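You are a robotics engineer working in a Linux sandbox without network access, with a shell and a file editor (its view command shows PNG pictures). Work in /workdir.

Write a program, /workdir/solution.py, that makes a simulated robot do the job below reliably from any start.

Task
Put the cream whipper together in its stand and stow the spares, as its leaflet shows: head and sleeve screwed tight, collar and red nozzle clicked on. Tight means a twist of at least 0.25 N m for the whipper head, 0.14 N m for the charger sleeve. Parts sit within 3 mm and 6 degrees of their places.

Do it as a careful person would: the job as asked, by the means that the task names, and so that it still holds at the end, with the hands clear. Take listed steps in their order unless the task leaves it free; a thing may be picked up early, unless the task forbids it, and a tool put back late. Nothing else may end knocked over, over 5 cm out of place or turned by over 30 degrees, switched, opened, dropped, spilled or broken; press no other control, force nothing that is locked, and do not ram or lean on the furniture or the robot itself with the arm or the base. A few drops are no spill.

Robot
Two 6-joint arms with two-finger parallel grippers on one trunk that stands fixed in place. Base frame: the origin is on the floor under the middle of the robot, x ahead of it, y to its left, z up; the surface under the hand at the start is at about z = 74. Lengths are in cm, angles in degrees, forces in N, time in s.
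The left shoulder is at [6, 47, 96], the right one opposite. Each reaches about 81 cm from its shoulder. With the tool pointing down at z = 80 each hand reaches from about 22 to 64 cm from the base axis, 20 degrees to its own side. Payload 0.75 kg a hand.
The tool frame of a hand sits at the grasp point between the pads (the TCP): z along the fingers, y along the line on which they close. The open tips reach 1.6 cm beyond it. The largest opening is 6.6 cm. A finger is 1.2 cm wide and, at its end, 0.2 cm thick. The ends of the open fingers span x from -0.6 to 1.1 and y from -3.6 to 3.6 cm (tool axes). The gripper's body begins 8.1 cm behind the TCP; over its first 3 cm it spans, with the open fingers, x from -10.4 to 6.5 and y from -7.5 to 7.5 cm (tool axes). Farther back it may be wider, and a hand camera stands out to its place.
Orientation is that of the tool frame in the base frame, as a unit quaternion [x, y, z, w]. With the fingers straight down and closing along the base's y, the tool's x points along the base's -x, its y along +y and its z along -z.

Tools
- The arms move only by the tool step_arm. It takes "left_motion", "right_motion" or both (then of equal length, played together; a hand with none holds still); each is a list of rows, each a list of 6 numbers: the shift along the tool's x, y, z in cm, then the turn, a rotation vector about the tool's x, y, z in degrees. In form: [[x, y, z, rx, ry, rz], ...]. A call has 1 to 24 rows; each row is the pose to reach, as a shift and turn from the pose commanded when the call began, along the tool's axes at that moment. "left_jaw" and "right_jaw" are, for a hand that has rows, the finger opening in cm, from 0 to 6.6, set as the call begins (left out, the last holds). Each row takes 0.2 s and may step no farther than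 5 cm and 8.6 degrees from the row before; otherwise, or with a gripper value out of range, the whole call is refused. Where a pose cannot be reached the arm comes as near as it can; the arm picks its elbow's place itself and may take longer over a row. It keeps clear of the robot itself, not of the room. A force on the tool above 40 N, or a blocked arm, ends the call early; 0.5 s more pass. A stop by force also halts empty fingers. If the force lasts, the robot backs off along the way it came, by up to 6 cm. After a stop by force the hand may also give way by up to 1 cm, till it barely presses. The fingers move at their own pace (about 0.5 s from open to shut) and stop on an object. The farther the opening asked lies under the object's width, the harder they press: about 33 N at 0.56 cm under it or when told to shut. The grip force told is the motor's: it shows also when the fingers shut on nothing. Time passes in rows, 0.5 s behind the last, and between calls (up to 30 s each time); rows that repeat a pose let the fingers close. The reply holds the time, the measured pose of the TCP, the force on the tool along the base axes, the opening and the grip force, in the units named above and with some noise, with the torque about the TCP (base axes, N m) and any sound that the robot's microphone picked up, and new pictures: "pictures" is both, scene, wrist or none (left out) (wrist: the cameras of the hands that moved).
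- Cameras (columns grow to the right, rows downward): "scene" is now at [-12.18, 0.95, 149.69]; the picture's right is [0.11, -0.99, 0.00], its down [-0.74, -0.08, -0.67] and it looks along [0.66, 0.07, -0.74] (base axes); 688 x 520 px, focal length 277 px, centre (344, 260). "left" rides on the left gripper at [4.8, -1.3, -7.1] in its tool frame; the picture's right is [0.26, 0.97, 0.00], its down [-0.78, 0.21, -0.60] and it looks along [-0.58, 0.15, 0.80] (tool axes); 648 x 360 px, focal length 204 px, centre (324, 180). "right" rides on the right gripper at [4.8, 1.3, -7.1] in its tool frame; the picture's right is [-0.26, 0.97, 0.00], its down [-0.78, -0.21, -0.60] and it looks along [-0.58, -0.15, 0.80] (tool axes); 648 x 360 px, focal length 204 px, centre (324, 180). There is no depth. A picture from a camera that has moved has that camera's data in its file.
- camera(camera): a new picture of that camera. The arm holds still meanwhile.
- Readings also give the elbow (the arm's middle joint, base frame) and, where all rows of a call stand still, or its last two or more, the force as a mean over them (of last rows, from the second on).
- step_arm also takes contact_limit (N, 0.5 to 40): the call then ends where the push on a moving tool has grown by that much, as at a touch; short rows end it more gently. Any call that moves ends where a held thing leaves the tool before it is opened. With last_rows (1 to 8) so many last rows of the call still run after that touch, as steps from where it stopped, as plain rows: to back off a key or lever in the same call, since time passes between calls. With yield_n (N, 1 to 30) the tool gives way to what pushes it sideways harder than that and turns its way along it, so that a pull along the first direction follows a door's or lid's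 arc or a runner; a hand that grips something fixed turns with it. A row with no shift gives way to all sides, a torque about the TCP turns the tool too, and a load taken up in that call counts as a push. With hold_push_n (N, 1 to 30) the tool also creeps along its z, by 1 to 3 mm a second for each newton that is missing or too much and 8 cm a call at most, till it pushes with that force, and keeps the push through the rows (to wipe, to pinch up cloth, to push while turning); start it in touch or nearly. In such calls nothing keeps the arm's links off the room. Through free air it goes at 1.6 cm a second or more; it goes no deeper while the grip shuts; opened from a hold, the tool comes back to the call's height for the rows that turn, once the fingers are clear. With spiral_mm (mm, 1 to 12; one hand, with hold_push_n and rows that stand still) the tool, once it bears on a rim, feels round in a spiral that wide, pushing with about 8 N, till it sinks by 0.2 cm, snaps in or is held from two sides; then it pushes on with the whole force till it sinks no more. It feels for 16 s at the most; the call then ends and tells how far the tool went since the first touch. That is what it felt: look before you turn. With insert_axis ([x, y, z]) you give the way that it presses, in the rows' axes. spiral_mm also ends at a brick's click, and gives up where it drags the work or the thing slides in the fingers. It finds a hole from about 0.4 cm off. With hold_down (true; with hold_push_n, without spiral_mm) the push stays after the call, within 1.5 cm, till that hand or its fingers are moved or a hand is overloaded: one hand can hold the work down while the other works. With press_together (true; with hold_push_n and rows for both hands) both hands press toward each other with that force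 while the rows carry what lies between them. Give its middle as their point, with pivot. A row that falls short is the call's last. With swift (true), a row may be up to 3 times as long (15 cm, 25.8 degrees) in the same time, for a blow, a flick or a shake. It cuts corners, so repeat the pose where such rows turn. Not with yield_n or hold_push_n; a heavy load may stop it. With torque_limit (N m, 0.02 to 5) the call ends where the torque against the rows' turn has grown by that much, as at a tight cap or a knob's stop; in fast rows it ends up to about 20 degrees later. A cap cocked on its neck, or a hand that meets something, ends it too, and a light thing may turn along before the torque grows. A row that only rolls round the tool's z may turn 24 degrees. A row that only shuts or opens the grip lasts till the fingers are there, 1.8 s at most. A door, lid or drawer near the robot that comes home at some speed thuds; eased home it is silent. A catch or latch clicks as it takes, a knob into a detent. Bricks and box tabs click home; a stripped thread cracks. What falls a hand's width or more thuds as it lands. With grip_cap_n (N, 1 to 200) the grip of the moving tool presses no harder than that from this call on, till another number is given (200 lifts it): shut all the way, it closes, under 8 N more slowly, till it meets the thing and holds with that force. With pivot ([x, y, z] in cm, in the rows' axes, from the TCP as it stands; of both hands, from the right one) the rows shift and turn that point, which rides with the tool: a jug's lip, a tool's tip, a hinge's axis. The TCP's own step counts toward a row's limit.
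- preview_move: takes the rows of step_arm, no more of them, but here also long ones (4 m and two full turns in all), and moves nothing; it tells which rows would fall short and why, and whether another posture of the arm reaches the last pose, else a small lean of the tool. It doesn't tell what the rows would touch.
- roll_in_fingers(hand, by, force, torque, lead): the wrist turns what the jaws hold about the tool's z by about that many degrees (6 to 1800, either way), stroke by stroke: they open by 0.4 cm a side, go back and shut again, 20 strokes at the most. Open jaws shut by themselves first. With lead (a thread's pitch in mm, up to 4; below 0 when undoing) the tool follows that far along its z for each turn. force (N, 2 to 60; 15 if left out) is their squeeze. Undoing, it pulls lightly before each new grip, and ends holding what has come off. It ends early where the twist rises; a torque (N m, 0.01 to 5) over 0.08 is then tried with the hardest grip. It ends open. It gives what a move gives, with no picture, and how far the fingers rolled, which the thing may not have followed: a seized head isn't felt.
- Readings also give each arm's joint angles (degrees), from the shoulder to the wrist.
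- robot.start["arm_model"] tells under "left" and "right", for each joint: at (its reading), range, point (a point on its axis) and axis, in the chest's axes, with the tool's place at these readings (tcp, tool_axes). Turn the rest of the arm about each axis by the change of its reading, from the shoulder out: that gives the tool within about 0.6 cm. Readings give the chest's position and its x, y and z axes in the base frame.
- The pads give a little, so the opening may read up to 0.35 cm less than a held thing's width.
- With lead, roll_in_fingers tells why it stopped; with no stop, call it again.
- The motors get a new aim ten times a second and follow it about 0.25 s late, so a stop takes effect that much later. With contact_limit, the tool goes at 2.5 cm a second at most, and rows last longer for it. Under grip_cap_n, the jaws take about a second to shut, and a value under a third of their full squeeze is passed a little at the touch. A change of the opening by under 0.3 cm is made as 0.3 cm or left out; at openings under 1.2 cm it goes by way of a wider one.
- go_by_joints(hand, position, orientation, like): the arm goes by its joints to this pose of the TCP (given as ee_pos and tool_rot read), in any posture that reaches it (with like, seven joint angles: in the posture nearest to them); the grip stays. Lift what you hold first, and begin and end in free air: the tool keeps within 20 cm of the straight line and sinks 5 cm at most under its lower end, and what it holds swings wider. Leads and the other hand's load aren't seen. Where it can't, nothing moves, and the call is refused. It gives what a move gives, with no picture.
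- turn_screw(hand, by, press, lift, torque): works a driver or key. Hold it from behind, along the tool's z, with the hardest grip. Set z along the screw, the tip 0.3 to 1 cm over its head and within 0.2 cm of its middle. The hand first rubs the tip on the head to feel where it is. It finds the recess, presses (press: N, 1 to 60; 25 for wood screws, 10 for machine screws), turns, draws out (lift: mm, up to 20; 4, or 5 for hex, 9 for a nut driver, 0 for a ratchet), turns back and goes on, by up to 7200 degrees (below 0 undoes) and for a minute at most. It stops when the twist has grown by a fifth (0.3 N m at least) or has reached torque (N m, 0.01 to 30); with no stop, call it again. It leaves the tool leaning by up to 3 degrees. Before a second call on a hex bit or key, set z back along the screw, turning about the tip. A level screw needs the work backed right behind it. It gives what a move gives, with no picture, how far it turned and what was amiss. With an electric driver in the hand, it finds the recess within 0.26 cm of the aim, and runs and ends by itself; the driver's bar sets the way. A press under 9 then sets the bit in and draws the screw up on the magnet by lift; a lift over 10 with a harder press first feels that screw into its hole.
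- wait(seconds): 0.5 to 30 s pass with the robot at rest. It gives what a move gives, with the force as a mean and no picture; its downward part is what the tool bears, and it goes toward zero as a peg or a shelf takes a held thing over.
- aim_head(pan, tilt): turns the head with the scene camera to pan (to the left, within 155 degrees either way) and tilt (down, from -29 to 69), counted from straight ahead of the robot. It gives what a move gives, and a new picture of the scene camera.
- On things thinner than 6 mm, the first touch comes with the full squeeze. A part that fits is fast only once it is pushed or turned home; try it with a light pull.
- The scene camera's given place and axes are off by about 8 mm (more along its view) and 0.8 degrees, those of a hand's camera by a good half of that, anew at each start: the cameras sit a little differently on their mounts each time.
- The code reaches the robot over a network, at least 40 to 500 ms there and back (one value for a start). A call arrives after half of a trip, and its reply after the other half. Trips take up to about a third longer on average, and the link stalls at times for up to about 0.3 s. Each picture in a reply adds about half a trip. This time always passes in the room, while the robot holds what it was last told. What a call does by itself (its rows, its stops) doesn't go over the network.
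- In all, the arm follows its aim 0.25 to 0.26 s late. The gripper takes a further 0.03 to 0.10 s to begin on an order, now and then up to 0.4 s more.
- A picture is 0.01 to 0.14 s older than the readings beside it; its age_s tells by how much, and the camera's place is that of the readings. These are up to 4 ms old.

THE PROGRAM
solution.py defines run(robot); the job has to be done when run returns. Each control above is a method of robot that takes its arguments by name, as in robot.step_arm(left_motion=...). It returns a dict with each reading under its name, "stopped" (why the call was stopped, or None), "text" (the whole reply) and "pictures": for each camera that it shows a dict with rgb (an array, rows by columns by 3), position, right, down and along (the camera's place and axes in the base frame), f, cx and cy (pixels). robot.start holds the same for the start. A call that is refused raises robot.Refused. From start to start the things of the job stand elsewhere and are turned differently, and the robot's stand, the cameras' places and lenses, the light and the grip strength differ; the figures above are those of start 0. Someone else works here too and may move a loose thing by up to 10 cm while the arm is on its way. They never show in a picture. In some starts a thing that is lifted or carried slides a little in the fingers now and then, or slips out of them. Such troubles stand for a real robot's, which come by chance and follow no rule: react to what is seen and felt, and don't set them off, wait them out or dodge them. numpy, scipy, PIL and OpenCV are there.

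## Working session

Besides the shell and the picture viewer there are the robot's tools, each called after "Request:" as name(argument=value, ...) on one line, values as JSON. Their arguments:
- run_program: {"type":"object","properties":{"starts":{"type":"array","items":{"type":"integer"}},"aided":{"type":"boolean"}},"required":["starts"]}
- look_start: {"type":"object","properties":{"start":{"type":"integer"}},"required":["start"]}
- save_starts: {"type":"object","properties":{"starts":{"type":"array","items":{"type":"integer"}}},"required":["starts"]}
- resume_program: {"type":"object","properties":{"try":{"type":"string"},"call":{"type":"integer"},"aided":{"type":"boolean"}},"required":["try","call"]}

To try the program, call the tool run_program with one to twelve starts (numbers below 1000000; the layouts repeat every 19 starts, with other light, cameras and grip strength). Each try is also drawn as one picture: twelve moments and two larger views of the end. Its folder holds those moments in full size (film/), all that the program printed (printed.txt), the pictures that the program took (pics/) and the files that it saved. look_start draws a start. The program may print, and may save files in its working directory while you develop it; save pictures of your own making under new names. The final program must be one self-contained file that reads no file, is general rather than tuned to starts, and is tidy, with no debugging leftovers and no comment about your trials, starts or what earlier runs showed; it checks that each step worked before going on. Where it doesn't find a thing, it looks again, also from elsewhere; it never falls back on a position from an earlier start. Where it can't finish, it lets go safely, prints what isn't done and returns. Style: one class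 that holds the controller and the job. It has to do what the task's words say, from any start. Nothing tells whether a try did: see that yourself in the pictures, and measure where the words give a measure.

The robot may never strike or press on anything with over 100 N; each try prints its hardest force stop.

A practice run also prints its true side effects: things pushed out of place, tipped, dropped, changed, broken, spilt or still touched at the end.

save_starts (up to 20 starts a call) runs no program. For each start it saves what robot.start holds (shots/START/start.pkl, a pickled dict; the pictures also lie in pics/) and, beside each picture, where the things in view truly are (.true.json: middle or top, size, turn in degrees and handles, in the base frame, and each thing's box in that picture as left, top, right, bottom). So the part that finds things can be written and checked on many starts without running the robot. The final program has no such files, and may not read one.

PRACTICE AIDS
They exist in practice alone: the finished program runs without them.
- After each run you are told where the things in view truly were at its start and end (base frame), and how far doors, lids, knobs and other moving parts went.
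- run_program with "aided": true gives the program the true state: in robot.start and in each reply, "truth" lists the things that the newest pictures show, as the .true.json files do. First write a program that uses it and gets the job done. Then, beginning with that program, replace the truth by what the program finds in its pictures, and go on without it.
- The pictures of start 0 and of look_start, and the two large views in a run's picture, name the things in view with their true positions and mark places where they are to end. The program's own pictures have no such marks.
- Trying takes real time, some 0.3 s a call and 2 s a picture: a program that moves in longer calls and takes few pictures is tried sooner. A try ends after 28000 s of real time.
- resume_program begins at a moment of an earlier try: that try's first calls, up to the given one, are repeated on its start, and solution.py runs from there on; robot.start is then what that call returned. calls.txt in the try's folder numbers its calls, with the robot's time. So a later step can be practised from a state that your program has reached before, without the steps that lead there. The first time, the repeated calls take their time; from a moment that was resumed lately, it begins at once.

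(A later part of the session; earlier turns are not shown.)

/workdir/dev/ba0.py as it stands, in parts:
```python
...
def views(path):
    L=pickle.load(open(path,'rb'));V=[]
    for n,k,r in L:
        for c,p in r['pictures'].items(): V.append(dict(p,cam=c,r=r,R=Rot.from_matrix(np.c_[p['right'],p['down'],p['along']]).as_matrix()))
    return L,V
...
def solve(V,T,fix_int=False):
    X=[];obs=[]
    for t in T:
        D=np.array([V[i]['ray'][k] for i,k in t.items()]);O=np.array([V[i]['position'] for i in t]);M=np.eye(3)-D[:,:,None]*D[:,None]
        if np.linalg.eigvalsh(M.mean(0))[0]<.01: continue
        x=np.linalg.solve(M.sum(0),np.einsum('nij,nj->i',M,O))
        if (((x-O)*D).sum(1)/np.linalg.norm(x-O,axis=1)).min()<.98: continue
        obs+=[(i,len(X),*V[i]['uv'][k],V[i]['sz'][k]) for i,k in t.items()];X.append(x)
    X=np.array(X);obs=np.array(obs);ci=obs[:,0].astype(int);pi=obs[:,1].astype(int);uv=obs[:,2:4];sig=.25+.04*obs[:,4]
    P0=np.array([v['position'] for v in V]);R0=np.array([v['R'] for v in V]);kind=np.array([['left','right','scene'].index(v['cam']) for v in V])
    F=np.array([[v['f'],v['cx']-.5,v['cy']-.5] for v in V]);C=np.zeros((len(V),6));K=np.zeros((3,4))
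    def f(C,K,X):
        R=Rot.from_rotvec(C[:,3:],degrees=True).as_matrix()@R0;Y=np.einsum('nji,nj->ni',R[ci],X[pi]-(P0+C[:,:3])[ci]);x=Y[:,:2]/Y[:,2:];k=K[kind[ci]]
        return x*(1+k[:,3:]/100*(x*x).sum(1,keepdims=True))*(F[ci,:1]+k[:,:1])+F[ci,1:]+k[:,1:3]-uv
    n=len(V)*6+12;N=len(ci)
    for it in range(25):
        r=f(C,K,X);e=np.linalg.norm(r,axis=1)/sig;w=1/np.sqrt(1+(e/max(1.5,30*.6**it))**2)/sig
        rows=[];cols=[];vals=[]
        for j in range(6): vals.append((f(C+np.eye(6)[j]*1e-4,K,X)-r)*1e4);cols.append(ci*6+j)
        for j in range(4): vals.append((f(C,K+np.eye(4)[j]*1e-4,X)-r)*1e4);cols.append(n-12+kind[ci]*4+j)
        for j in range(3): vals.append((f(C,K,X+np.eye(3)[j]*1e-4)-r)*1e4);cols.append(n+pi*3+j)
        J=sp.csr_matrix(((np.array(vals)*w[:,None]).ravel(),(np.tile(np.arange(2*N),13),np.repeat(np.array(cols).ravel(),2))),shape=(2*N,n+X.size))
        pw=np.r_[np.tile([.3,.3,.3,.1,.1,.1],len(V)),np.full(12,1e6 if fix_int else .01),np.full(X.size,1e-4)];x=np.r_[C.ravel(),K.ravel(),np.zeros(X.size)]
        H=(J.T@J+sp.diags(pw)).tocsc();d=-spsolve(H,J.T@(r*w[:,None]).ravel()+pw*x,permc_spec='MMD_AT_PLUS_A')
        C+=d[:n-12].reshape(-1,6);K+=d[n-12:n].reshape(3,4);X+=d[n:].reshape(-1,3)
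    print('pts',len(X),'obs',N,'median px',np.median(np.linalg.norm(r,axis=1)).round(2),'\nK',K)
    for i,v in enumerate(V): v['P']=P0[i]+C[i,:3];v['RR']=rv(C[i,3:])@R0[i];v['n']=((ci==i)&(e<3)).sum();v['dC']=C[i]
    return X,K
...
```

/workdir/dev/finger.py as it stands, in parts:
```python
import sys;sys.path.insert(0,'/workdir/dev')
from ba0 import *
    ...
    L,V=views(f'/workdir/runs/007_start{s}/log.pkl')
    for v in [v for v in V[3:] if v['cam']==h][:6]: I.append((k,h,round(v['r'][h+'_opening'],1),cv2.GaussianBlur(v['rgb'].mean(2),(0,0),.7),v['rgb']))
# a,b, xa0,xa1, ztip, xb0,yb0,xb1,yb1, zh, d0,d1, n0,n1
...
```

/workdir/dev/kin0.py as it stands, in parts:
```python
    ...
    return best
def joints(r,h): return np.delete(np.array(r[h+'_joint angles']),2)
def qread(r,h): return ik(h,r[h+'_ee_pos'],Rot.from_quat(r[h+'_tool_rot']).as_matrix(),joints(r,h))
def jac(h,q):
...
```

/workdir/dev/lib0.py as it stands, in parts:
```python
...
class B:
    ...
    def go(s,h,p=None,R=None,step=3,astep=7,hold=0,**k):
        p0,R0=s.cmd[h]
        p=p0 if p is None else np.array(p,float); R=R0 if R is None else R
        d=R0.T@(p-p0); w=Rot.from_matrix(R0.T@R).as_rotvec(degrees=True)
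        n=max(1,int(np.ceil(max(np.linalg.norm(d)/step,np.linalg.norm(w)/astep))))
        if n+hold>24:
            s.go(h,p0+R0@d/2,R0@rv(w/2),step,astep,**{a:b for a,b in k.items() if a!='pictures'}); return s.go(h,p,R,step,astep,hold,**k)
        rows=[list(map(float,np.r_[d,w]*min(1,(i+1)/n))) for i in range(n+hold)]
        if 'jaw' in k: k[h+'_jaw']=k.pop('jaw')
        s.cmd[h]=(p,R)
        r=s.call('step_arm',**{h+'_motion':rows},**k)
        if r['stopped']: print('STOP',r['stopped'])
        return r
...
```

View /tmp/a.png

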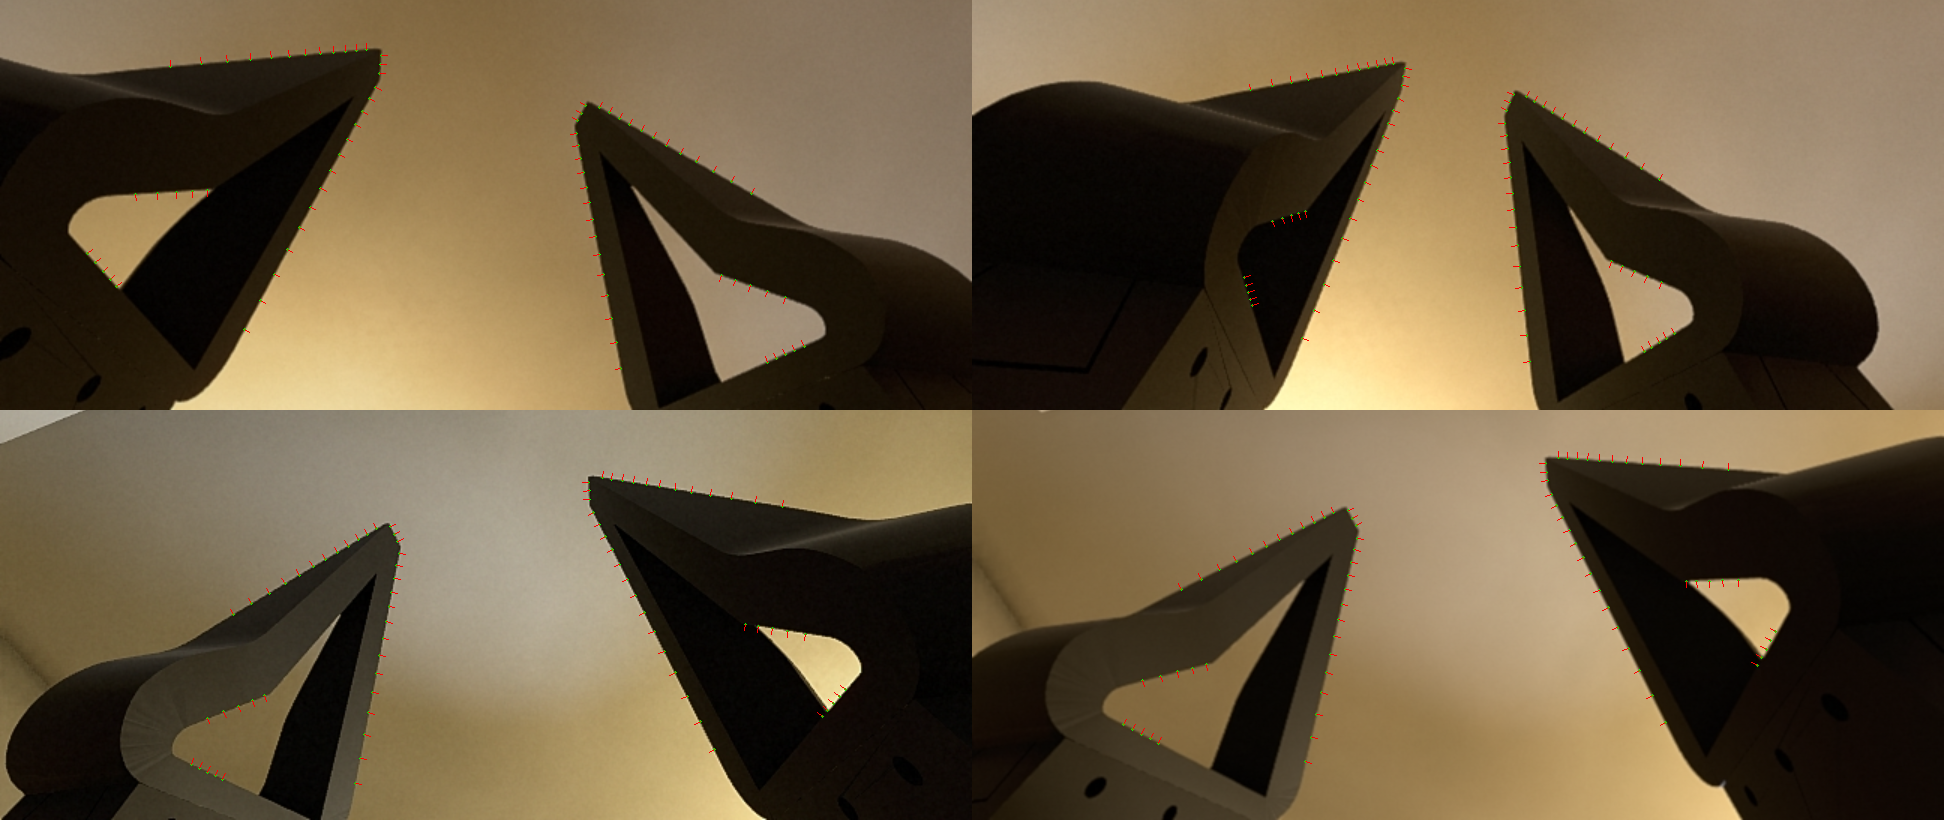

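```bash
cd /workdir; mkdir -p dev/src; cat > dev/src/00_head.py <<'E'
"""Puts a cream whipper together in its stand and stows the spares, with two soft arms.

Lengths are in cm, angles in degrees, forces in N.  A pose is a pair (position, rotation matrix).
A part's own frame has its origin in the middle of its foot and its z along its axis.
"""
from itertools import product
from types import SimpleNamespace as Record

import cv2
import numpy as np
from scipy.spatial.transform import Rotation

X, Y, Z = np.eye(3)
DOWN = np.diag([-1.0, 1.0, -1.0])
TABLE = 74.0

# ---------------------------------------------------------------- the robot
UPPER_ARM = np.array([5.955, 0.0, 30.0])
FOREARM = 30.0
HAND = 19.975
JOINT_LOW = np.array([-100, -95, 20, -168, 12, -170.0])
JOINT_HIGH = np.array([125, 66, 165, 168, 121, 170.0])
DEAD_BAND = np.array([0.33, 0.66, 0.42, 0.14, 0.12, 0.42])
MOUNTS = {"left": ([4.842, -1.303, -7.035], [-31.19, -24.02, 72.40]),
          "right": ([4.825, 1.377, -7.204], [-25.72, -33.39, 100.83])}
# Straight pieces of a finger's outline: both ends (y counts from the jaw), the bright side, samples.
FINGER_EDGES = [([-0.238, 0.024, 1.2], [-2.415, 0.630, -4.8], 1, 14),
                ([0.7, -0.005, 1.487], [0.1, -0.005, 1.487], 1, 4),
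                ([1.7, 2.085, -2.8], [0.892, 0.326, 1.2], 1, 12),
                ([1.0, 0.717, -5.662], [1.5, 0.717, -5.662], -1, 5),
                ([1.737, 0.666, -5.15], [1.116, 0.600, -4.5], -1, 5)]
WIDE = 6.6
E
cat > dev/src/05_geom.py <<'E'


def turn(vector):
    """The rotation matrix of a rotation vector, or of many."""
    return Rotation.from_rotvec(np.array(vector, float), degrees=True).as_matrix()


def turn_of(matrix):
    """The rotation vector of a rotation matrix, or of many."""
    return Rotation.from_matrix(matrix).as_rotvec(degrees=True)


def about(axis, angle):
    """Rotation matrices about one unit axis by any array of angles."""
    angle = np.radians(angle)[..., None, None]
    cross = np.array([[0, -axis[2], axis[1]], [axis[2], 0, -axis[0]], [-axis[1], axis[0], 0]])
    return np.eye(3) + np.sin(angle) * cross + (1 - np.cos(angle)) * (cross @ cross)


def norm(vectors):
    return np.sqrt(np.sum(np.square(vectors), axis=-1))


def unit(vectors):
    return vectors / np.maximum(norm(vectors), 1e-9)[..., None]


def angle_between(a, b):
    return np.degrees(np.arccos(np.clip(np.sum(unit(a) * unit(b), axis=-1), -1, 1)))


def heading(vector):
    return np.degrees(np.arctan2(vector[..., 1], vector[..., 0]))


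def swing(a, b):
    """The least rotation that takes direction a to direction b."""
    axis = np.cross(a, b)
    if norm(axis) < 1e-6:
        axis = np.cross(a, X if abs(a[0]) < 0.8 else Y)
    return turn(unit(axis) * angle_between(a, b))


def compose(a, b):
    """Pose b, given in the frame of pose a, in the frame that a is given in."""
    return a[0] + (a[1] @ np.asarray(b[0], float)[..., None])[..., 0], a[1] @ b[1]


def inverse(pose):
    back = np.swapaxes(pose[1], -1, -2)
    return -(back @ pose[0][..., None])[..., 0], back


def project(view, points):
    """Pixels of points in a picture; what lies behind the camera lands far outside."""
    local = (points - view.pose[0]) @ view.pose[1]
    return local[..., :2] / np.maximum(local[..., 2:], 1e-3) * view.f + view.centre


def rays(view, pixels):
    flat = (pixels - view.centre) / view.f
    return unit(np.concatenate([flat, np.ones_like(flat[..., :1])], -1) @ view.pose[1].T)


def sample(image, pixels):
    """An image's values between its pixels, for any array of places."""
    flat = np.clip(pixels.reshape(-1, 2), -9, 9999).astype(np.float32)
    padded = np.concatenate([flat, np.zeros((256 - len(flat) % 256, 2), np.float32)])
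    values = cv2.remap(image, padded.reshape(-1, 256, 2), None, cv2.INTER_LINEAR,
                       borderMode=cv2.BORDER_REPLICATE)
    return values.reshape(len(padded), -1)[:len(flat)].reshape(pixels.shape[:-1] + image.shape[2:])


def peak(curves, index):
    """The place of each curve's peak near the given index, finer than its samples."""
    index = np.clip(index, 1, curves.shape[1] - 2)
    before, at, after = (curves[np.arange(len(curves)), index + k] for k in (-1, 0, 1))
    return index + np.clip(0.5 * (before - after) / np.minimum(before - 2 * at + after, -1e-9), -1, 1)
E
cat > dev/src/10_arm.py <<'E'


class Whipper:
    """The controller of both arms and the job that they do."""

    def __init__(self, robot):
        self.robot = robot
        self.reply = robot.start
        self.arms = []
        for name, side in (("left", -1), ("right", 1)):
            arm = Record(name=name, side=side, shoulder=np.array([6.0, -47.0 * side, 96.0]),
                         offset=np.zeros(6), mount=np.zeros(6), bias=np.zeros(6), lean=np.zeros(6),
                         jaw=WIDE, held=None, grip=None)
            self.read(arm)
            arm.aim = self.forward(arm, arm.q)
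            self.arms.append(arm)
        self.head_mount = np.zeros(6)
        self.things = []
        self.sounds = []
        self.chance = np.random.default_rng(0)

    # ------------------------------------------------------------ kinematics
    @staticmethod
    def chain(arm, q):
        """Elbow, wrist, tool position and tool rotation for joint angles (..., 6)."""
        q = np.moveaxis(np.asarray(q, float), -1, 0)
        waist = about(Z, arm.side * q[0])
        elbow = arm.shoulder + waist @ about(Y, q[1]) @ UPPER_ARM
        forearm = waist @ about(Y, q[1] + q[2])
        wrist = elbow + FOREARM * forearm[..., 2]
        tool = forearm @ about(Z, arm.side * q[3]) @ about(Y, q[4]) @ about(Z, arm.side * q[5])
        return elbow, wrist, wrist + HAND * tool[..., 2], tool

    def forward(self, arm, q):
        return self.chain(arm, q)[2:]

    def tool(self, arm, q=None):
        """Where the tool truly is at these joint readings."""
        return self.forward(arm, (arm.q if q is None else q) + arm.offset)

    @staticmethod
    def joints_for(arm, pose):
        """The joint readings that truly put the tool at a pose, or at many."""
        wrist = pose[0] - HAND * pose[1][..., 2] - arm.shoulder
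        upper = norm(UPPER_ARM)
        span = np.clip(norm(wrist), 1.0, upper + FOREARM - 1e-6)
        slope = np.degrees(np.arctan2(norm(wrist[..., :2]), wrist[..., 2]))
        first = slope - np.degrees(np.arccos((upper ** 2 + span ** 2 - FOREARM ** 2) / (2 * upper * span)))
        second = slope + np.degrees(np.arccos((FOREARM ** 2 + span ** 2 - upper ** 2) / (2 * FOREARM * span)))
        first = first - angle_between(UPPER_ARM, Z)
        rest = np.swapaxes(about(Z, heading(wrist)) @ about(Y, second), -1, -2) @ pose[1]
        return np.stack([arm.side * heading(wrist), first, second - first, arm.side * heading(rest[..., 2]),
                         angle_between(rest[..., 2], Z), arm.side * heading(rest[..., 2, :] * [-1, 1, 1])],
                        -1) - arm.offset

    @staticmethod
    def leeway(q):
        """How far joint angles lie inside the range in which the arm works well."""
        return np.minimum(q - JOINT_LOW, JOINT_HIGH - q).min(-1)

    # ------------------------------------------------------------ moving
    def read(self, arm):
        """Takes the joint angles from the last reply, sharpened by the finer reading of the tool's pose."""
        q = np.delete(np.array(self.reply[arm.name + "_joint angles"], float), 2)
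        place, rotation = self.forward(arm, q + np.vstack([np.zeros(6), 0.1 * np.eye(6)]))
        told = Rotation.from_quat(self.reply[arm.name + "_tool_rot"]).as_matrix()
        miss = np.hstack([5 * (place - self.reply[arm.name + "_ee_pos"]), 0.5 * turn_of(rotation @ told.T)])
        slope = (miss[1:] - miss[0]) / 0.1
        arm.q = q - np.linalg.solve(slope @ slope.T + np.eye(6), slope @ miss[0])
        arm.opening = self.reply[arm.name + "_opening"]

    def call(self, control, **arguments):
        self.reply = getattr(self.robot, control)(**arguments)
        for arm in self.arms:
            self.read(arm)
        self.sounds += [line for line in self.reply["text"].split("\n") if "sound" in line or "heard" in line]
        return self.reply

    def sag(self, arm, q):
        """What has to be added to joint aims against the arm's own weight."""
        reach = norm((self.forward(arm, q)[0] - arm.shoulder)[..., :2])
        return np.multiply.outer(1.45 - 0.036 * reach, [0, 1, 0.5, 0, 0, 0]) + arm.bias

    def play(self, arm, aims, **options):
        """Sends tool poses as rows.  Tells whether they all ran as asked."""
        for first in range(0, len(aims[0]), 24):
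            chunk = aims[0][first:first + 24], aims[1][first:first + 24]
            shift, rotation = compose(inverse(arm.aim), chunk)
            rows = np.hstack([shift, turn_of(rotation)]).tolist()
            reply = self.call("step_arm", **{arm.name + "_motion": rows}, **options)
            arm.aim = chunk[0][-1], chunk[1][-1]
            if reply["stopped"] or "short by" in reply["text"]:
                arm.aim, arm.lean = self.forward(arm, arm.q), np.zeros(6)
                return False
        return True

    def follow(self, arm, path, free=True, **options):
        """Drives the joint readings along a path, leading each joint by its friction's dead band.

        In free air, what remains of the error tells how the aim has to be trimmed from now on."""
        path = np.atleast_2d(path)
        start = arm.q
        lean = np.clip(np.diff(np.vstack([start, path]), axis=0) / 0.02, -1, 1)
        ran = self.play(arm, self.forward(arm, path + lean * DEAD_BAND + self.sag(arm, path)), **options)
        if ran:
            arm.lean = lean[-1]
        if ran and free:
            arm.bias += 0.5 * np.clip(path[-1] - arm.q, -3, 3)
        return ran

    def pace(self, arm, path, speed):
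        """Rows along a dense joint path: gentle at both ends, and no longer than speed (cm a row) between."""
        place, rotation = self.forward(arm, path)
        turned = norm(turn_of(np.swapaxes(rotation[:-1], 1, 2) @ rotation[1:]))
        effort = np.max([norm(np.diff(place, axis=0)) / speed, turned / min(6.8, 4 * speed),
                         np.abs(np.diff(path, axis=0)).max(1) / 10], axis=0)
        clock = np.concatenate([[0], np.cumsum(effort + 1e-9)])
        count = int(np.ceil(clock[-1] + min(1.5, clock[-1])))
        steps = np.minimum(1, np.minimum(0.6 * np.arange(1, count + 1), 0.3 * np.arange(count, 0, -1) + 0.05))
        ticks = np.cumsum(steps) / steps.sum() * clock[-1]
        return np.stack([np.interp(ticks, clock, angles) for angles in path.T], 1)

    def line(self, arm, start, end, count=12):
        """Joint readings along the straight way between two tool poses."""
        share = np.linspace(0, 1, count)[:, None]
        return self.joints_for(arm, (start[0] + share * (end[0] - start[0]),
                                     turn(share * turn_of(end[1] @ start[1].T)) @ start[1]))

    def slide(self, arm, pose, speed=1.0, free=True, **options):
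        """Moves the tool straight to a pose."""
        path = self.line(arm, self.tool(arm), pose)
        if self.leeway(path[1:]).min() < min(-4, self.leeway(path[0])) or np.abs(np.diff(path, axis=0)).max() > 90:
            raise RuntimeError(f"the {arm.name} arm can't make a straight move")
        return self.follow(arm, self.pace(arm, path, speed), free, **options)

    def settle(self, arm, pose, within=0.04, tries=6):
        """Nudges the tool in free air until it rests at a pose."""
        for _ in range(tries):
            place, rotation = self.tool(arm)
            if norm(place - pose[0]) < within and norm(turn_of(rotation @ pose[1].T)) < 15 * within:
                break
            self.slide(arm, pose)

    def set_jaw(self, arm, opening, force=200, rows=2):
        """Opens or shuts the fingers while the arm holds still."""
        arm.jaw = float(np.clip(opening, 0, WIDE))
        still = np.tile(arm.aim[0], (rows, 1)), np.tile(arm.aim[1], (rows, 1, 1))
        self.play(arm, still, grip_cap_n=force, **{arm.name + "_jaw": arm.jaw})
E
cat > dev/build.sh <<'E'
#!/bin/sh
cd /workdir/dev; cat src/*.py > whip.py
E
chmod +x dev/build.sh; dev/build.sh
cat > dev/choose_survey.py <<'E'
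import sys;sys.path.insert(0,'/workdir/dev')
from whip import *
import pickle
np.set_printoptions(precision=2,suppress=True,linewidth=200)
w=Whipper(Record(start=pickle.load(open('/workdir/shots/1/start.pkl','rb'))))
V,Xs,K,T=pickle.load(open('/tmp/ba_006_start1.pkl','rb'))
rng=np.random.default_rng(0)
Xs=Xs[(Xs[:,0]<80)&(Xs[:,0]>20)&(np.abs(Xs[:,1])<70)&(Xs[:,2]>72)];Xs=Xs[rng.choice(len(Xs),70,False)]+[-2,3,0]
free={h:cv2.erode((np.percentile([v['rgb'].max(2) for v in V if v['cam']==h],70,axis=0)>95).astype(np.uint8),np.ones((21,21))) for h in('left','right')}
G=np.array([[x,y,75.] for x in np.arange(24,70,4) for y in np.arange(-38,54,4) if x<60 or y<-10 or y>28])
def cam(a,q,x=np.zeros(12)):
    return Record(pose=compose(w.forward(a,q+x[:6]),(np.array(MOUNTS[a.name][0])+x[6:9],turn(x[9:])@turn(MOUNTS[a.name][1]))),f=204.5,centre=np.array([323.5,179.5]))
def vis(a,v,P):
    u=project(v,P);ok=(u>10).all(1)&(u<[638,350]).all(1);ui=np.clip(u,0,[647,359]).astype(int);return ok&(free[a.name][ui[:,1],ui[:,0]]>0)
corners=np.array(list(product([-11,6.5],[-7.5,7.5],[-8,-14]))+[[0,3.5,1.6],[0,-3.5,1.6]])
def safe(a,q):
    p,R=w.forward(a,q);P=p+corners@R.T
    return P[:,2].min()>94.5 and ((P[:,0]<60)|(P[:,2]>106)).all()
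C=[]
while len(C)<900:
    a=w.arms[len(C)%2];p=np.array([rng.uniform(22,54),-a.side*rng.uniform(-2,46),rng.uniform(96,104)])
    R=about(Z,heading(p-a.shoulder)+rng.uniform(-180,180))@about(Y,-rng.uniform(0,45))@DOWN@about(Z,rng.uniform(-180,180));q=np.round(w.joints_for(a,(p,R))/2)*2
    if w.leeway(q)<8 or abs(q[5])>140 or not safe(a,q): continue
    v=cam(a,q);m=vis(a,v,Xs)
    if m.sum()<10: continue
    u=project(v,Xs[m]);J=np.zeros((m.sum(),2,24+Xs.size));k=w.arms.index(a) if False else int(a.side>0)
    for j in range(12): J[:,:,12*k+j]=(project(cam(a,q,np.eye(12)[j]*.01),Xs[m])-u)*100
    Jp=np.zeros((m.sum(),2,6))
    for j in range(3):
        d=(project(v,Xs[m]+np.eye(3)[j]*.01)-u)*100;J[np.arange(m.sum()),:,24+3*np.where(m)[0]+j]=d;Jp[:,:,j]=d*.03
        Jp[:,:,3+j]=(project(Record(pose=(v.pose[0],v.pose[1]@turn(np.eye(3)[j]*.05)),f=v.f,centre=v.centre),Xs[m])-u)
    J=J.reshape(-1,J.shape[-1]);Jp=Jp.reshape(-1,6);J=np.linalg.solve(np.linalg.cholesky(.09*np.eye(len(J))+Jp@Jp.T),J)
    d=G-v.pose[0];cov=vis(a,v,G)*np.minimum(1,32/norm(d))**3
    C.append((k,q,J.astype(np.float32),cov))
Jt=[]
for k,a in enumerate(w.arms):
    for p,t in(([45,0,90],45),([35,-10*a.side,75],0),([50,30*-a.side,75],0),([48,5,80],70)):
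        p=np.array(p,float);q=w.joints_for(a,(p,about(Z,heading(p-a.shoulder))@about(Y,-t)@DOWN));J=np.zeros((3,24))
        for j in range(6): J[:,12*k+j]=(w.forward(a,q+np.eye(6)[j]*.01)[0]-w.forward(a,q)[0])*100
        Jt.append(J)
Jt=np.vstack(Jt);H0=np.diag(np.r_[np.tile([.1]*6+[400]*3+[50]*3,2),np.full(Xs.size,1e-3)])
def cost(H,cov):
    S=np.linalg.inv(H)[:24,:24];e=np.sqrt(np.trace(Jt@S@Jt.T)/8);return e*3+np.exp(-cov*.8).mean(),e
sel=[0,2,4,6,8,10,12,1,3,5,7,9,11,13]
for it in range(3):
    for i in range(len(sel)):
        o=[C[j] for n,j in enumerate(sel) if n!=i];H=H0+sum(c[2].T@c[2] for c in o);cov=sum(c[3] for c in o)
        cand=[j for j in range(len(C)) if C[j][0]==C[sel[i]][0] and (j==sel[i] or (j not in sel and rng.random()<.6))]
        sel[i]=min(cand,key=lambda j:cost(H+C[j][2].T@C[j][2],cov+C[j][3])[0])
    cov=sum(C[j][3] for j in sel);print(cost(H0+sum(C[j][2].T@C[j][2] for j in sel),cov),np.percentile(cov,[0,5,25,50]))
from itertools import permutations
for k in(0,1):
    Q=[C[j][1] for j in sel if C[j][0]==k];h=np.array([10,-20,110,0,85,0])
    o=min(permutations(range(7)),key=lambda o:np.abs(np.diff([h]+[Q[i] for i in o]+[h],axis=0)).max(1).sum());Q=[Q[i] for i in o]
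    print([q.astype(int).tolist() for q in Q],[all(safe(w.arms[k],q) for q in np.linspace(a,b,20)) for a,b in zip([h]+Q,Q+[h])],w.forward(w.arms[k],h)[0])
E
OMP_NUM_THREADS=1 timeout 570 python3 dev/choose_survey.py
```

```text
(np.float64(0.2893138705484788), np.float64(0.06377008311553176)) [1.36 1.76 2.47 3.23]
(np.float64(0.2796897665630143), np.float64(0.06202838427842085)) [1.41 1.77 2.64 3.32]
(np.float64(0.27374507384945584), np.float64(0.06177595635096039)) [1.31 1.77 2.71 3.38]
[[48, -20, 134, -46, 50, -68], [2, -24, 132, 6, 74, -82], [-14, -4, 116, 26, 76, -98], [70, 44, 46, -42, 88, -116], [50, 48, 34, 18, 102, 52], [-10, -8, 116, 40, 42, 126], [72, -6, 118, -22, 60, 88]] [True, False, True, True, False, False, False, True] [ 32.66  42.3  106.33]
[[30, 32, 62, 44, 82, 58], [-4, 4, 110, 28, 38, 140], [80, 34, 64, -44, 80, 104], [62, -26, 134, -34, 72, -22], [34, -14, 134, -36, 20, -128], [64, 44, 38, -24, 90, -114], [20, 28, 68, 8, 90, -70]] [True, False, False, True, True, True, True, True] [ 32.66 -42.3  106.33]
```

```bash
cd /workdir; cat >> dev/src/00_head.py <<'E'
# Balls that cover the gripper's body in the tool frame: x, y, z, radius.
BODY_BALLS = ([(x, y, -9.6, 1.7) for x in (-1.6, 2.2) for y in (-6, -3.6, -1.2, 1.2, 3.6, 6)]
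              + [(5.1, y, -7.6, 1.7) for y in (-1.3, 1.3)]
              + [(x, 0, z, 3.0) for x, z in ((-7.6, -11.5), (-7.6, -14), (-4.5, -14))]
              + [(0, 0, z, 3.4) for z in (-12.5, -16, -20)])
PARKED = np.array([0.0, -35, 115, 0, 90, 0])
SURVEY = {"left": [[48, -20, 134, -46, 50, -68], [2, -24, 132, 6, 74, -82], [-14, -4, 116, 26, 76, -98],
                   [70, 44, 46, -42, 88, -116], [50, 48, 34, 18, 102, 52], [-10, -8, 116, 40, 42, 126],
                   [72, -6, 118, -22, 60, 88]],
          "right": [[30, 32, 62, 44, 82, 58], [-4, 4, 110, 28, 38, 140], [80, 34, 64, -44, 80, 104],
                    [62, -26, 134, -34, 72, -22], [34, -14, 134, -36, 20, -128], [64, 44, 38, -24, 90, -114],
                    [20, 28, 68, 8, 90, -70]]}
E
cat > dev/src/20_plan.py <<'E'

    # ------------------------------------------------------------ keeping clear
    @staticmethod
    def hand_balls(opening):
        """Balls over the fingers and the gripper's body, in the tool frame."""
        balls = []
        for depth in (0, 0.5, 1.1, 1.8, 2.6, 3.5, 4.5, 5.5, 6.6, 8.0):
            wedge = min(depth, 6.8)
            for out, half in ((0.1 * wedge, 0.5 + 0.36 * wedge), (0.2 + 0.44 * wedge, 0.5 + 0.28 * wedge)):
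                across = (-half, 0, half) if depth < 3 else np.linspace(-half, half, 4)
                balls += [(0.33 + x, side * (opening / 2 + out), 1.52 - depth, 0.03 * depth)
                          for x in across for side in (-1, 1)]
        return np.array(balls + BODY_BALLS)

    def load_balls(self, thing, grip):
        """Balls over a held thing, in the tool frame."""
        shape = thing.shape
        heights = np.linspace(0, shape.height, 2 + int(shape.height / 1.5))
        rim = about(Z, np.arange(0, 360, 45)) @ X * shape.span
        points = (rim[:, None] + np.outer(heights, Z)).reshape(-1, 3)
        return np.column_stack([grip[0] + points @ grip[1].T, np.zeros(len(points))])

    def arm_balls(self, arm, q, on_tool):
        """Centres (postures, balls, 3) and radii of the balls over a whole arm."""
        elbow, wrist, place, rotation = self.chain(arm, np.atleast_2d(q) + arm.offset)
        share = np.linspace(0, 0.88, 7)[:, None]
        centres = np.concatenate([place[:, None] + on_tool[:, :3] @ np.swapaxes(rotation, 1, 2),
                                  elbow[:, None] + share * (wrist - elbow)[:, None]], 1)
        return centres, np.concatenate([on_tool[:, 3], np.full(len(share), 3.8)])

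    @staticmethod
    def distance_to(thing, points):
        """How far points lie outside the solids of a thing."""
        local = (points - thing.pose[0]) @ thing.pose[1]
        least = np.full(points.shape[:-1], 99.0)
        for x, y, low, high, half_x, half_y, radius in thing.shape.solids:
            over_x, over_y = np.abs(local[..., 0] - x) - half_x, np.abs(local[..., 1] - y) - half_y
            aside = (np.hypot(np.maximum(over_x, 0), np.maximum(over_y, 0))
                     + np.minimum(np.maximum(over_x, over_y), 0) - radius)
            above = np.maximum(low - local[..., 2], local[..., 2] - high)
            least = np.minimum(least, np.hypot(np.maximum(aside, 0), np.maximum(above, 0))
                               + np.minimum(np.maximum(aside, above), 0))
        return least

    def clearance(self, arm, q, opening=None, ignore=(), load=None, floor=TABLE, other=None):
        """The least gap (up to 5 cm) between an arm and all else, for each posture.

        load is a held thing with its grip; other is a posture and an opening of the other arm."""
        on_tool = self.hand_balls(arm.opening if opening is None else opening)
        if load:
            on_tool = np.vstack([on_tool, self.load_balls(*load)])
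        centres, radii = self.arm_balls(arm, q, on_tool)
        gaps = np.minimum(centres[..., 2] - floor - radii, 5.0)
        for thing in self.things:
            if any(thing is exempt for exempt in (*ignore, *(each.held for each in self.arms))):
                continue
            near = norm(centres - self.middle(thing)) < thing.shape.bound + radii + 5
            if near.any():
                gaps[near] = np.minimum(gaps[near], self.distance_to(thing, centres[near])
                                        - np.broadcast_to(radii, near.shape)[near])
        partner = self.partner(arm)
        posture, width = other or (partner.q, partner.opening)
        fingers = [(0.3, side * (width / 2 + 0.3 * depth), 1.5 - depth, 0.7 + 0.4 * depth)
                   for side in (-1, 1) for depth in (0.6, 2, 4, 6.5)]
        theirs, their_radii = self.arm_balls(partner, posture, np.array(fingers + BODY_BALLS))
        for centre, radius in zip(theirs[0], their_radii):
            near = norm(centres[:, 0] - centre) < 32
            gaps[near] = np.minimum(gaps[near], norm(centres[near] - centre) - radii - radius - 0.5)
        return gaps.min(1)

    def partner(self, arm):
        return self.arms[arm.side < 0]

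    @staticmethod
    def middle(thing):
        return thing.pose[0] + thing.pose[1][:, 2] * thing.shape.height / 2

    def route(self, arm, goal, margin=2.5):
        """A joint path to a posture that keeps a margin, or near its ends at least the room it has there."""
        load = (arm.held, arm.grip) if arm.held else None
        ends = np.array([arm.q, goal])
        room = self.clearance(arm, ends, load=load) - 0.25

        def leg(a, b):
            path = np.linspace(a, b, 2 + int((np.abs(b - a) / [1.5, 1.5, 2, 4, 4, 8]).max()))
            away = (np.abs(path[:, None] - ends) * [1, 1, 1, 0.3, 0.3, 0.1]).max(2)
            needed = np.minimum(margin, (room + 0.12 * away).min(1))
            for stride in (5, 1):
                if (self.clearance(arm, path[::stride], load=load) < needed[::stride]).any():
                    return None
            return path

        def raised(q, rise, back):
            return np.clip(q + [0, -back, back - rise, 0, rise, 0], JOINT_LOW + 1, JOINT_HIGH - 1)

        detours = [[]] + [[raised(ends.mean(0), rise, rise / 2)] for rise in (8, 16, 26)]
        detours += [[raised(arm.q, rise, back), raised(goal, rise, back)]
                    for rise, back in ((8, 8), (16, 14), (26, 24), (20, 40), (40, 40))]
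        detours += [[raised(q, *self.chance.uniform([0, -5], 45)) + self.chance.normal(size=6) * [8, 0, 0, 0, 0, 0]
                     for q in ends] for _ in range(60)]
        for stops in detours:
            stops, legs = [arm.q, *stops, goal], []
            while len(legs) < len(stops) - 1 and (not legs or legs[-1] is not None):
                legs.append(leg(stops[len(legs)], stops[len(legs) + 1]))
            if legs[-1] is not None:
                return np.vstack(legs)
        raise RuntimeError(f"no free way for the {arm.name} arm")

    def travel(self, arm, goal, **options):
        """Takes an arm through free air to a posture."""
        goal = np.asarray(goal, float)
        for speed in (3.5, 2.0, 1.2):
            if self.follow(arm, self.pace(arm, self.route(arm, goal), speed), **options):
                if np.abs(arm.q - goal).max() < 4:
                    return
        raise RuntimeError(f"the {arm.name} arm is held up on its way")

    def park(self, arm):
        if np.abs(arm.q - PARKED).max() > 5:
            self.travel(arm, PARKED)
E
cat > dev/src/30_calib.py <<'E'

    # ------------------------------------------------------------ pictures and calibration
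    def camera_pose(self, view, errors=None):
        """Where a picture was truly taken, given the errors of its arm's joints and its camera's mount."""
        arm = view.arm
        if arm is None:
            errors = self.head_mount if errors is None else errors
            return compose(view.told, (errors[..., :3], turn(errors[..., 3:])))
        errors = np.concatenate([arm.offset, arm.mount]) if errors is None else errors
        return compose(self.forward(arm, view.q + errors[..., :6]), self.mount_pose(arm, errors[..., 6:]))

    @staticmethod
    def mount_pose(arm, errors):
        place, rotation = MOUNTS[arm.name]
        return place + errors[..., :3], turn(errors[..., 3:]) @ turn(rotation)

    def look(self, arm=None):
        """A new picture from a hand's camera, or from the head's."""
        name = arm.name if arm else "scene"
        picture = self.call("camera", camera=name)["pictures"][name]
        axes = Rotation.from_matrix(np.column_stack([picture[key] for key in ("right", "down", "along")]))
        view = Record(arm=arm, rgb=np.ascontiguousarray(picture["rgb"]), f=picture["f"],
                      centre=np.array([picture["cx"], picture["cy"]]) - 0.5,
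                      told=(np.array(picture["position"]), axes.as_matrix()), q=arm.q if arm else None,
                      robot=[(each, each.q, each.opening) for each in self.arms])
        view.pose = self.camera_pose(view)
        return view

    def finger_outline(self, arm, view, mount):
        """Pixels along the open fingers' outline, and the normals toward its bright side."""
        eye = Record(pose=self.mount_pose(arm, mount), f=view.f, centre=view.centre)
        pixels, normals = [], []
        for side, (start, end, bright, count) in product((-1, 1), FINGER_EDGES):
            pixels.append(project(eye, (np.linspace(start, end, count) + Y * WIDE / 2) * [1, side, 1]))
            along = unit(pixels[-1][-1] - pixels[-1][0])
            normals.append(np.tile(side * bright * along[::-1] * [-1, 1], (count, 1)))
        return np.vstack(pixels), np.vstack(normals)

    def calibrate_mount(self, arm, views):
        """Finds how a camera sits on its hand from the outline of the fingers, which all its pictures share."""
        stack = np.sort([view.rgb.max(2) for view in views], axis=0)
        image = cv2.GaussianBlur(stack[len(views) // 3:].mean(0).astype(np.float32), (0, 0), 0.8)
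        for reach in (30, 20, 10, 5, 3, 3):
            pixels, normals = self.finger_outline(arm, views[0], arm.mount)
            steps = np.arange(-reach - 1, reach + 1.1, 0.5)
            values = sample(image, pixels[:, None] + normals[:, None] * steps[:, None])
            rise = values[:, 4:] - values[:, :-4]
            miss = steps[2] + 0.5 * peak(rise, (rise / (values[:, :-4] + (20 if reach > 5 else 1e4))).argmax(1))
            good = (rise.max(1) > 15) & (np.abs(pixels - views[0].centre) < views[0].centre - 3).all(1)
            slope = np.stack([((self.finger_outline(arm, views[0], arm.mount + 0.01 * step)[0] - pixels)
                               * normals).sum(1) / 0.01 for step in np.eye(6)], 1)
            change, prior = np.zeros(6), np.repeat([1.0, 0.5], 3) * reach / 3
            for scale in (1, 0.5, 0.25, 0.15):
                weight = good / (1 + ((miss - slope @ change) / (scale * reach)) ** 2)
                change = np.linalg.solve((slope.T * weight) @ slope + np.diag(prior),
                                         slope.T @ (weight * miss) - prior * arm.mount)
            arm.mount = arm.mount + change
        if np.median(np.abs(miss)) > 0.8:
            raise RuntimeError(f"the {arm.name} camera doesn't show its fingers as expected")

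    def open_pixels(self, view):
        """Where in a picture the robot itself doesn't stand in the way."""
        mask = np.ones(view.rgb.shape[:2], np.uint8)
        for arm, q, opening in view.robot:
            place, rotation = self.tool(arm, q)
            for side, piece in product((-1, 1), FINGER_PIECES):
                corners = [(0.35 + way * half, side * (opening / 2 + out), z)
                           for z, out, half in piece for way in (-1, 1)]
                corners = (place + np.array(corners) @ rotation.T - view.pose[0]) @ view.pose[1]
                if corners[:, 2].max() > 0.5:
                    pixels = corners[:, :2] / np.maximum(corners[:, 2:], 0.2) * view.f + view.centre
                    cv2.fillConvexPoly(mask, cv2.convexHull(np.round(pixels).astype(np.int32)), 0)
            if arm is not view.arm:
                centres, radii = self.arm_balls(arm, q, np.array(BODY_BALLS))
                for centre, radius in zip(centres[0], radii):
                    if (centre - view.pose[0]) @ view.pose[1][:, 2] > radius + 1:
                        rim = about(unit(centre - view.pose[0]), np.arange(0, 360, 30)) @ unit(
                            np.cross(centre - view.pose[0], view.pose[1][:, 1]))
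                        cv2.fillConvexPoly(mask, project(view, centre + radius * rim).astype(np.int32), 0)
        return cv2.erode(mask, np.ones((5, 5), np.uint8))

    def landmarks(self, views):
        """Spots that show in several pictures: their rough places, and rows (view, spot, u, v, size)."""
        finder = cv2.SIFT_create(900, contrastThreshold=0.018, enable_precise_upscale=True)
        spots = []
        for view in views:
            mask = cv2.erode(self.open_pixels(view), np.ones((7, 7), np.uint8))
            keys, looks = finder.detectAndCompute(cv2.cvtColor(view.rgb, cv2.COLOR_RGB2GRAY), mask)
            spots.append(Record(marks=np.array([(*key.pt, key.size) for key in keys]),
                                looks=np.sqrt(looks / looks.sum(1, keepdims=True))) if len(keys) > 12 else None)
        links = []
        for i, j in product(range(len(views)), repeat=2):
            if i <= j or not spots[i] or not spots[j]:
                continue
            unlike = np.sqrt(np.maximum(2 - 2 * spots[i].looks @ spots[j].looks.T, 0))
            best, two = unlike.argmin(1), np.partition(unlike, 1, axis=1)
            kept = np.flatnonzero((two[:, 0] < 0.82 * two[:, 1]) & (unlike.argmin(0)[best] == np.arange(len(best))))
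            a, b = spots[i].marks[kept, :2], spots[j].marks[best[kept], :2]
            plane = unit(np.cross(views[j].pose[0] - views[i].pose[0], rays(views[i], a)))
            near = np.abs((plane * rays(views[j], b)).sum(1)) < 0.2
            if near.sum() < 12:
                continue
            agree = cv2.findEssentialMat((a[near] - views[i].centre) / views[i].f,
                                         (b[near] - views[j].centre) / views[j].f,
                                         np.eye(3), cv2.RANSAC, 0.99, 0.006, 200)[1]
            if agree is not None and agree.sum() >= 11:
                links += [(two[k, 0], (i, k), (j, best[k])) for k in kept[near][agree[:, 0] > 0]]
        track_of = {}
        for _, a, b in sorted(links):
            first, second = track_of.setdefault(a, dict([a])), track_of.setdefault(b, dict([b]))
            if not set(first) & set(second):
                first.update(second)
                track_of.update({member: first for member in second.items()})
        places, rows = [], []
        for track in {id(track): track for track in track_of.values()}.values():
            eyes = np.array([views[i].pose[0] for i in track])
            sights = np.array([rays(views[i], spots[i].marks[k, :2]) for i, k in track.items()])
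            across = np.eye(3) - sights[:, :, None] * sights[:, None]
            if len(track) < 3 or np.linalg.eigvalsh(across.mean(0))[0] < 0.01:
                continue
            place = np.linalg.solve(across.sum(0), np.einsum("nij,nj->i", across, eyes))
            if angle_between(place - eyes, sights).max() < 12:
                rows += [(i, len(places), *spots[i].marks[k]) for i, k in track.items()]
                places.append(place)
        return np.array(places), np.array(rows)

    def calibrate(self, views):
        """Finds the joints' offsets by making all pictures agree on the landmarks.  Returns these."""
        for arm in self.arms:
            self.calibrate_mount(arm, [view for view in views if view.arm is arm])
        for view in views:
            view.pose = self.camera_pose(view)
        places, rows = self.landmarks(views)
        if len(places) < 60:
            raise RuntimeError("too few landmarks to calibrate the arms")
        seen_in, spot = rows[:, 0].astype(int), rows[:, 1].astype(int)
        # Unknowns: joint offsets and mount of each arm, the head's mount, and a little play in each picture.
        expected = np.concatenate([np.r_[np.zeros(6), arm.mount] for arm in self.arms] + [np.zeros(6 + 6 * len(views))])
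        spread = np.concatenate([[1.5, 0.7, 0.7, 4, 4, 4, 0.02, 0.02, 0.02, 0.12, 0.12, 0.12]] * 2
                                + [np.ones(6)] + [np.repeat([0.02, 0.05], 3)] * len(views))
        errors = expected.copy()
        for sweep in range(16):
            miss, by_place = np.zeros((len(rows), 2)), np.zeros((len(rows), 2, 3))
            normal, pull = np.diag(spread ** -2.0), (expected - errors) / spread ** 2
            coupling = np.zeros((len(places), len(errors), 3))
            stray = np.zeros(len(rows))
            for i, view in enumerate(views):
                own = np.arange(24, 30) if view.arm is None else np.arange(12) + 12 * (view.arm.side > 0)
                own, here = np.r_[own, 30 + 6 * i + np.arange(6)], seen_in == i
                trials = errors[own] + np.vstack([np.zeros(len(own)), 1e-3 * np.eye(len(own))])
                eye, axes = compose(self.camera_pose(view, trials[:, :-6]), (trials[:, -6:-3], turn(trials[:, -3:])))
                pixels = project(Record(pose=(eye[:, None], axes), f=view.f, centre=view.centre), places[spot[here]])
                view.pose = eye[0], axes[0]
                blur = 0.25 + 0.04 * rows[here, 4]
                stray[here] = norm(rows[here, 2:4] - pixels[0]) / blur
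                weight = 1 / blur / np.hypot(1, stray[here] / max(1.5, 40 * 0.6 ** sweep))
                miss[here] = (rows[here, 2:4] - pixels[0]) * weight[:, None]
                moved = project(view, places[spot[here]] + 1e-3 * np.eye(3)[:, None])
                by_place[here] = np.moveaxis(moved - pixels[0], 0, 2) * 1e3 * weight[:, None, None]
                by_error = np.moveaxis(pixels[1:] - pixels[0], 0, 2) * 1e3 * weight[:, None, None]
                normal[np.ix_(own, own)] += np.einsum("nki,nkj->ij", by_error, by_error)
                pull[own] += np.einsum("nki,nk->i", by_error, miss[here])
                coupling[np.ix_(spot[here], own)] += np.swapaxes(by_error, 1, 2) @ by_place[here]
            firmness, place_pull = np.tile(1e-3 * np.eye(3), (len(places), 1, 1)), np.zeros_like(places)
            np.add.at(firmness, spot, np.swapaxes(by_place, 1, 2) @ by_place)
            np.add.at(place_pull, spot, np.einsum("nki,nk->ni", by_place, miss))
            give = np.linalg.inv(firmness)
            passed = coupling @ give
            change = np.linalg.solve(normal - np.tensordot(passed, coupling, ([0, 2], [0, 2])),
                                     pull - np.einsum("nij,nj->i", passed, place_pull))
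            places += np.clip(np.einsum("nij,nj->ni", give, place_pull - change @ coupling), -10, 10)
            errors += change
        if np.median(stray) > 2:
            raise RuntimeError("the pictures don't agree on where the arms are")
        for arm, own in zip(self.arms, errors[:24].reshape(2, 12)):
            arm.offset, arm.mount = own[:6], own[6:]
        self.head_mount = errors[24:30]
        return places[(np.bincount(spot, stray < 2.5) >= 3) & (np.trace(give, axis1=1, axis2=2) < 0.2)]

    def survey(self):
        """Pictures of the whole table from both hands and the head."""
        views = []
        for arm in self.arms:
            self.park(self.partner(arm))
            for posture in SURVEY[arm.name]:
                self.travel(arm, posture)
                self.call("wait", seconds=0.5)
                views.append(self.look(arm))
        self.park(arm)
        return views + [self.look()]
E
python3 - <<'E'
s=open('/workdir/dev/src/00_head.py').read()
s=s.replace("WIDE = 6.6\n","""# Convex pieces of a finger by their corners: z, distance from the jaw, half width.
FINGER_PIECES = [[(1.49, 0, 0.49), (1.49, 0.2, 0.49), (-5, 0.65, 2.84), (-4.4, 2.8, 1.68)],
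                 [(z, out, half) for z, half in ((-4.1, 1.6), (-4.9, 2.4), (-5.5, 2.65), (-6.4, 2.3))
                  for out in (0.6, 3.2)] + [(-8.1, 0.8, 1.7), (-8.1, 3.4, 1.7)]]
WIDE = 6.6
""")
open('/workdir/dev/src/00_head.py','w').write(s)
E
dev/build.sh
cat > dev/dbg.py <<'E'
"""dev helpers: logging robot wrapper"""
import os
os.environ['OMP_NUM_THREADS']='1'
import pickle,time,numpy as np
np.set_printoptions(precision=2,suppress=True,linewidth=200,floatmode='fixed',sign=' ')
class Logged:
    def __init__(s,robot): s._r=robot;s.start=robot.start;s.Refused=robot.Refused;s.f=open('log.pkl','wb');s.n=0;pickle.dump(('start',{},robot.start),s.f)
    def __getattr__(s,name):
        def f(**k):
            r=getattr(s._r,name)(**k);s.n+=1;pickle.dump((name,k,r),s.f);s.f.flush();return r
        return f
def load(run):
    L=[];f=open(f'/workdir/runs/{run}/log.pkl','rb')
    try:
        while 1: L.append(pickle.load(f))
    except (EOFError,pickle.UnpicklingError): return L
def key(start): return '%.2f_%.2f'%(start['left_ee_pos'][0],start['right_ee_pos'][1])
def say(*a): print(*a,file=open('dbg.txt','a'))
E
cat > solution.py <<'E'
import sys;sys.path.insert(0,'/workdir/dev')
from dbg import *
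from whip import *
def slab(x0,x1,y0,y1,top):
    return Record(kind='unknown',pose=(np.array([(x0+x1)/2,(y0+y1)/2,TABLE]),np.eye(3)),shape=Record(height=top-TABLE,bound=200,solids=[(0,0,0,top-TABLE,(x1-x0)/2,(y1-y0)/2,0)]))
def run(robot):
    w=Whipper(Logged(robot));w.things=[slab(20,90,-90,60,90.5),slab(63,90,-90,60,101)]
    w.call('aim_head',pan=5,tilt=52)
    V=w.survey();t=time.process_time();P=w.calibrate(V);say(time.process_time()-t,len(P))
    for a in w.arms: say(a.offset,a.mount,a.bias)
    say(w.head_mount)
    pickle.dump((w.arms,w.head_mount,V,P,robot.start.get('truth')),open('/workdir/dev/cal_%s.pkl'%os.getcwd().split('start')[-1],'wb'))
    if key(robot.start)[:5]=='37.46':
        L,R=w.arms;V=[]
        w.travel(L,w.joints_for(L,(np.array([38,14,100]),about(Z,-90)@about(Y,-70)@DOWN)))
        for yaw in (0,45,90,135,180):
            w.travel(R,w.joints_for(R,(np.array([38,-12,95]),about(Z,yaw)@DOWN)));V.append(w.look(L))
        pickle.dump((w.arms,V),open('/tmp/hand.pkl','wb'))
E
```

```text
(no output)
```

Request:
run_program(starts=[1], aided=true)

```text
start 1: the program crashed; ended at 13 s after 5 calls; force stops 0; side effects: none; picture: runs/008_start1/film.png
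truly, at the start (base frame, cm): whipper stand middle [50.0, 1.5, 76.3], turned -88.0 degrees; whipper flask middle [36.7, 13.1, 79.7], turned -156.0 degrees; neck seal middle [57.1, 32.2, 74.5], turned 169.0 degrees; valve pin middle [37.5, -7.9, 74.8], turned -145.0 degrees; white nozzle middle [42.1, 23.7, 75.1], turned -76.0 degrees; blue nozzle middle [35.0, 3.9, 75.1], turned 137.0 degrees; cream charger middle [36.3, -12.8, 77.2], turned -53.0 degrees; cream charger middle [52.0, -15.6, 77.2], turned 58.0 degrees; cream charger middle [41.7, -29.3, 77.2], turned 159.0 degrees; cream charger middle [30.3, -9.4, 77.2], turned 18.0 degrees; whipper head middle [32.9, 23.5, 76.6], turned 10.0 degrees; valve collar middle [41.1, 28.4, 75.0], turned 26.0 degrees; red nozzle middle [51.3, 19.8, 74.8], turned 93.0 degrees; charger sleeve middle [37.9, -2.3, 75.5], turned 39.0 degrees; charger block middle [44.0, -22.0, 76.0], turned -90.0 degrees; cacao liqueur bottle middle [44.0, -36.0, 82.0], turned -90.0 degrees
truly, at the end (base frame, cm): whipper stand middle [50.0, 1.5, 76.3], turned -88.0 degrees; whipper flask middle [36.7, 13.1, 79.7], turned -156.0 degrees; neck seal middle [57.1, 32.2, 74.5], turned 169.0 degrees; valve pin middle [37.5, -7.9, 74.8], turned -145.0 degrees; white nozzle middle [42.1, 23.7, 75.1], turned -76.0 degrees; blue nozzle middle [35.0, 3.9, 75.1], turned 137.0 degrees; cream charger middle [36.3, -12.8, 77.2], turned -53.0 degrees; cream charger middle [52.0, -15.6, 77.2], turned 58.0 degrees; cream charger middle [41.7, -29.3, 77.2], turned 159.0 degrees; cream charger middle [30.3, -9.4, 77.2], turned 18.0 degrees; whipper head middle [32.9, 23.5, 76.6], turned 10.0 degrees; valve collar middle [41.1, 28.4, 75.0], turned 26.0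 degrees; red nozzle middle [51.3, 19.8, 74.8], turned 93.0 degrees; charger sleeve middle [37.9, -2.3, 75.5], turned 39.0 degrees; brass jigger middle [34.0, -44.5, 77.7], turned -90.0 degrees; blue curacao bottle middle [44.0, -44.5, 82.0], turned -90.0 degrees
Traceback (most recent call last):
  File "solution.py", line 9, in run
    V=w.survey();t=time.process_time();P=w.calibrate(V);say(time.process_time()-t,len(P))
  File "/workdir/dev/whip.py", line 582, in survey
    views.append(self.look(arm))
                 ~~~~~~~~~^^^^^
  File "/workdir/dev/whip.py", line 414, in look
    picture = self.call("camera", camera=name)["pictures"][name]
              ~~~~~~~~~^^^^^^^^^^^^^^^^^^^^^^^
  File "/workdir/dev/whip.py", line 201, in call
    self.read(arm)
    ~~~~~~~~~^^^^^
  File "/workdir/dev/whip.py", line 190, in read
    q = np.delete(np.array(self.reply[arm.name + "_joint angles"], float), 2)
                           ~~~~~~~~~~^^^^^^^^^^^^^^^^^^^^^^^^^^^^
KeyError: 'left_joint angles'
```

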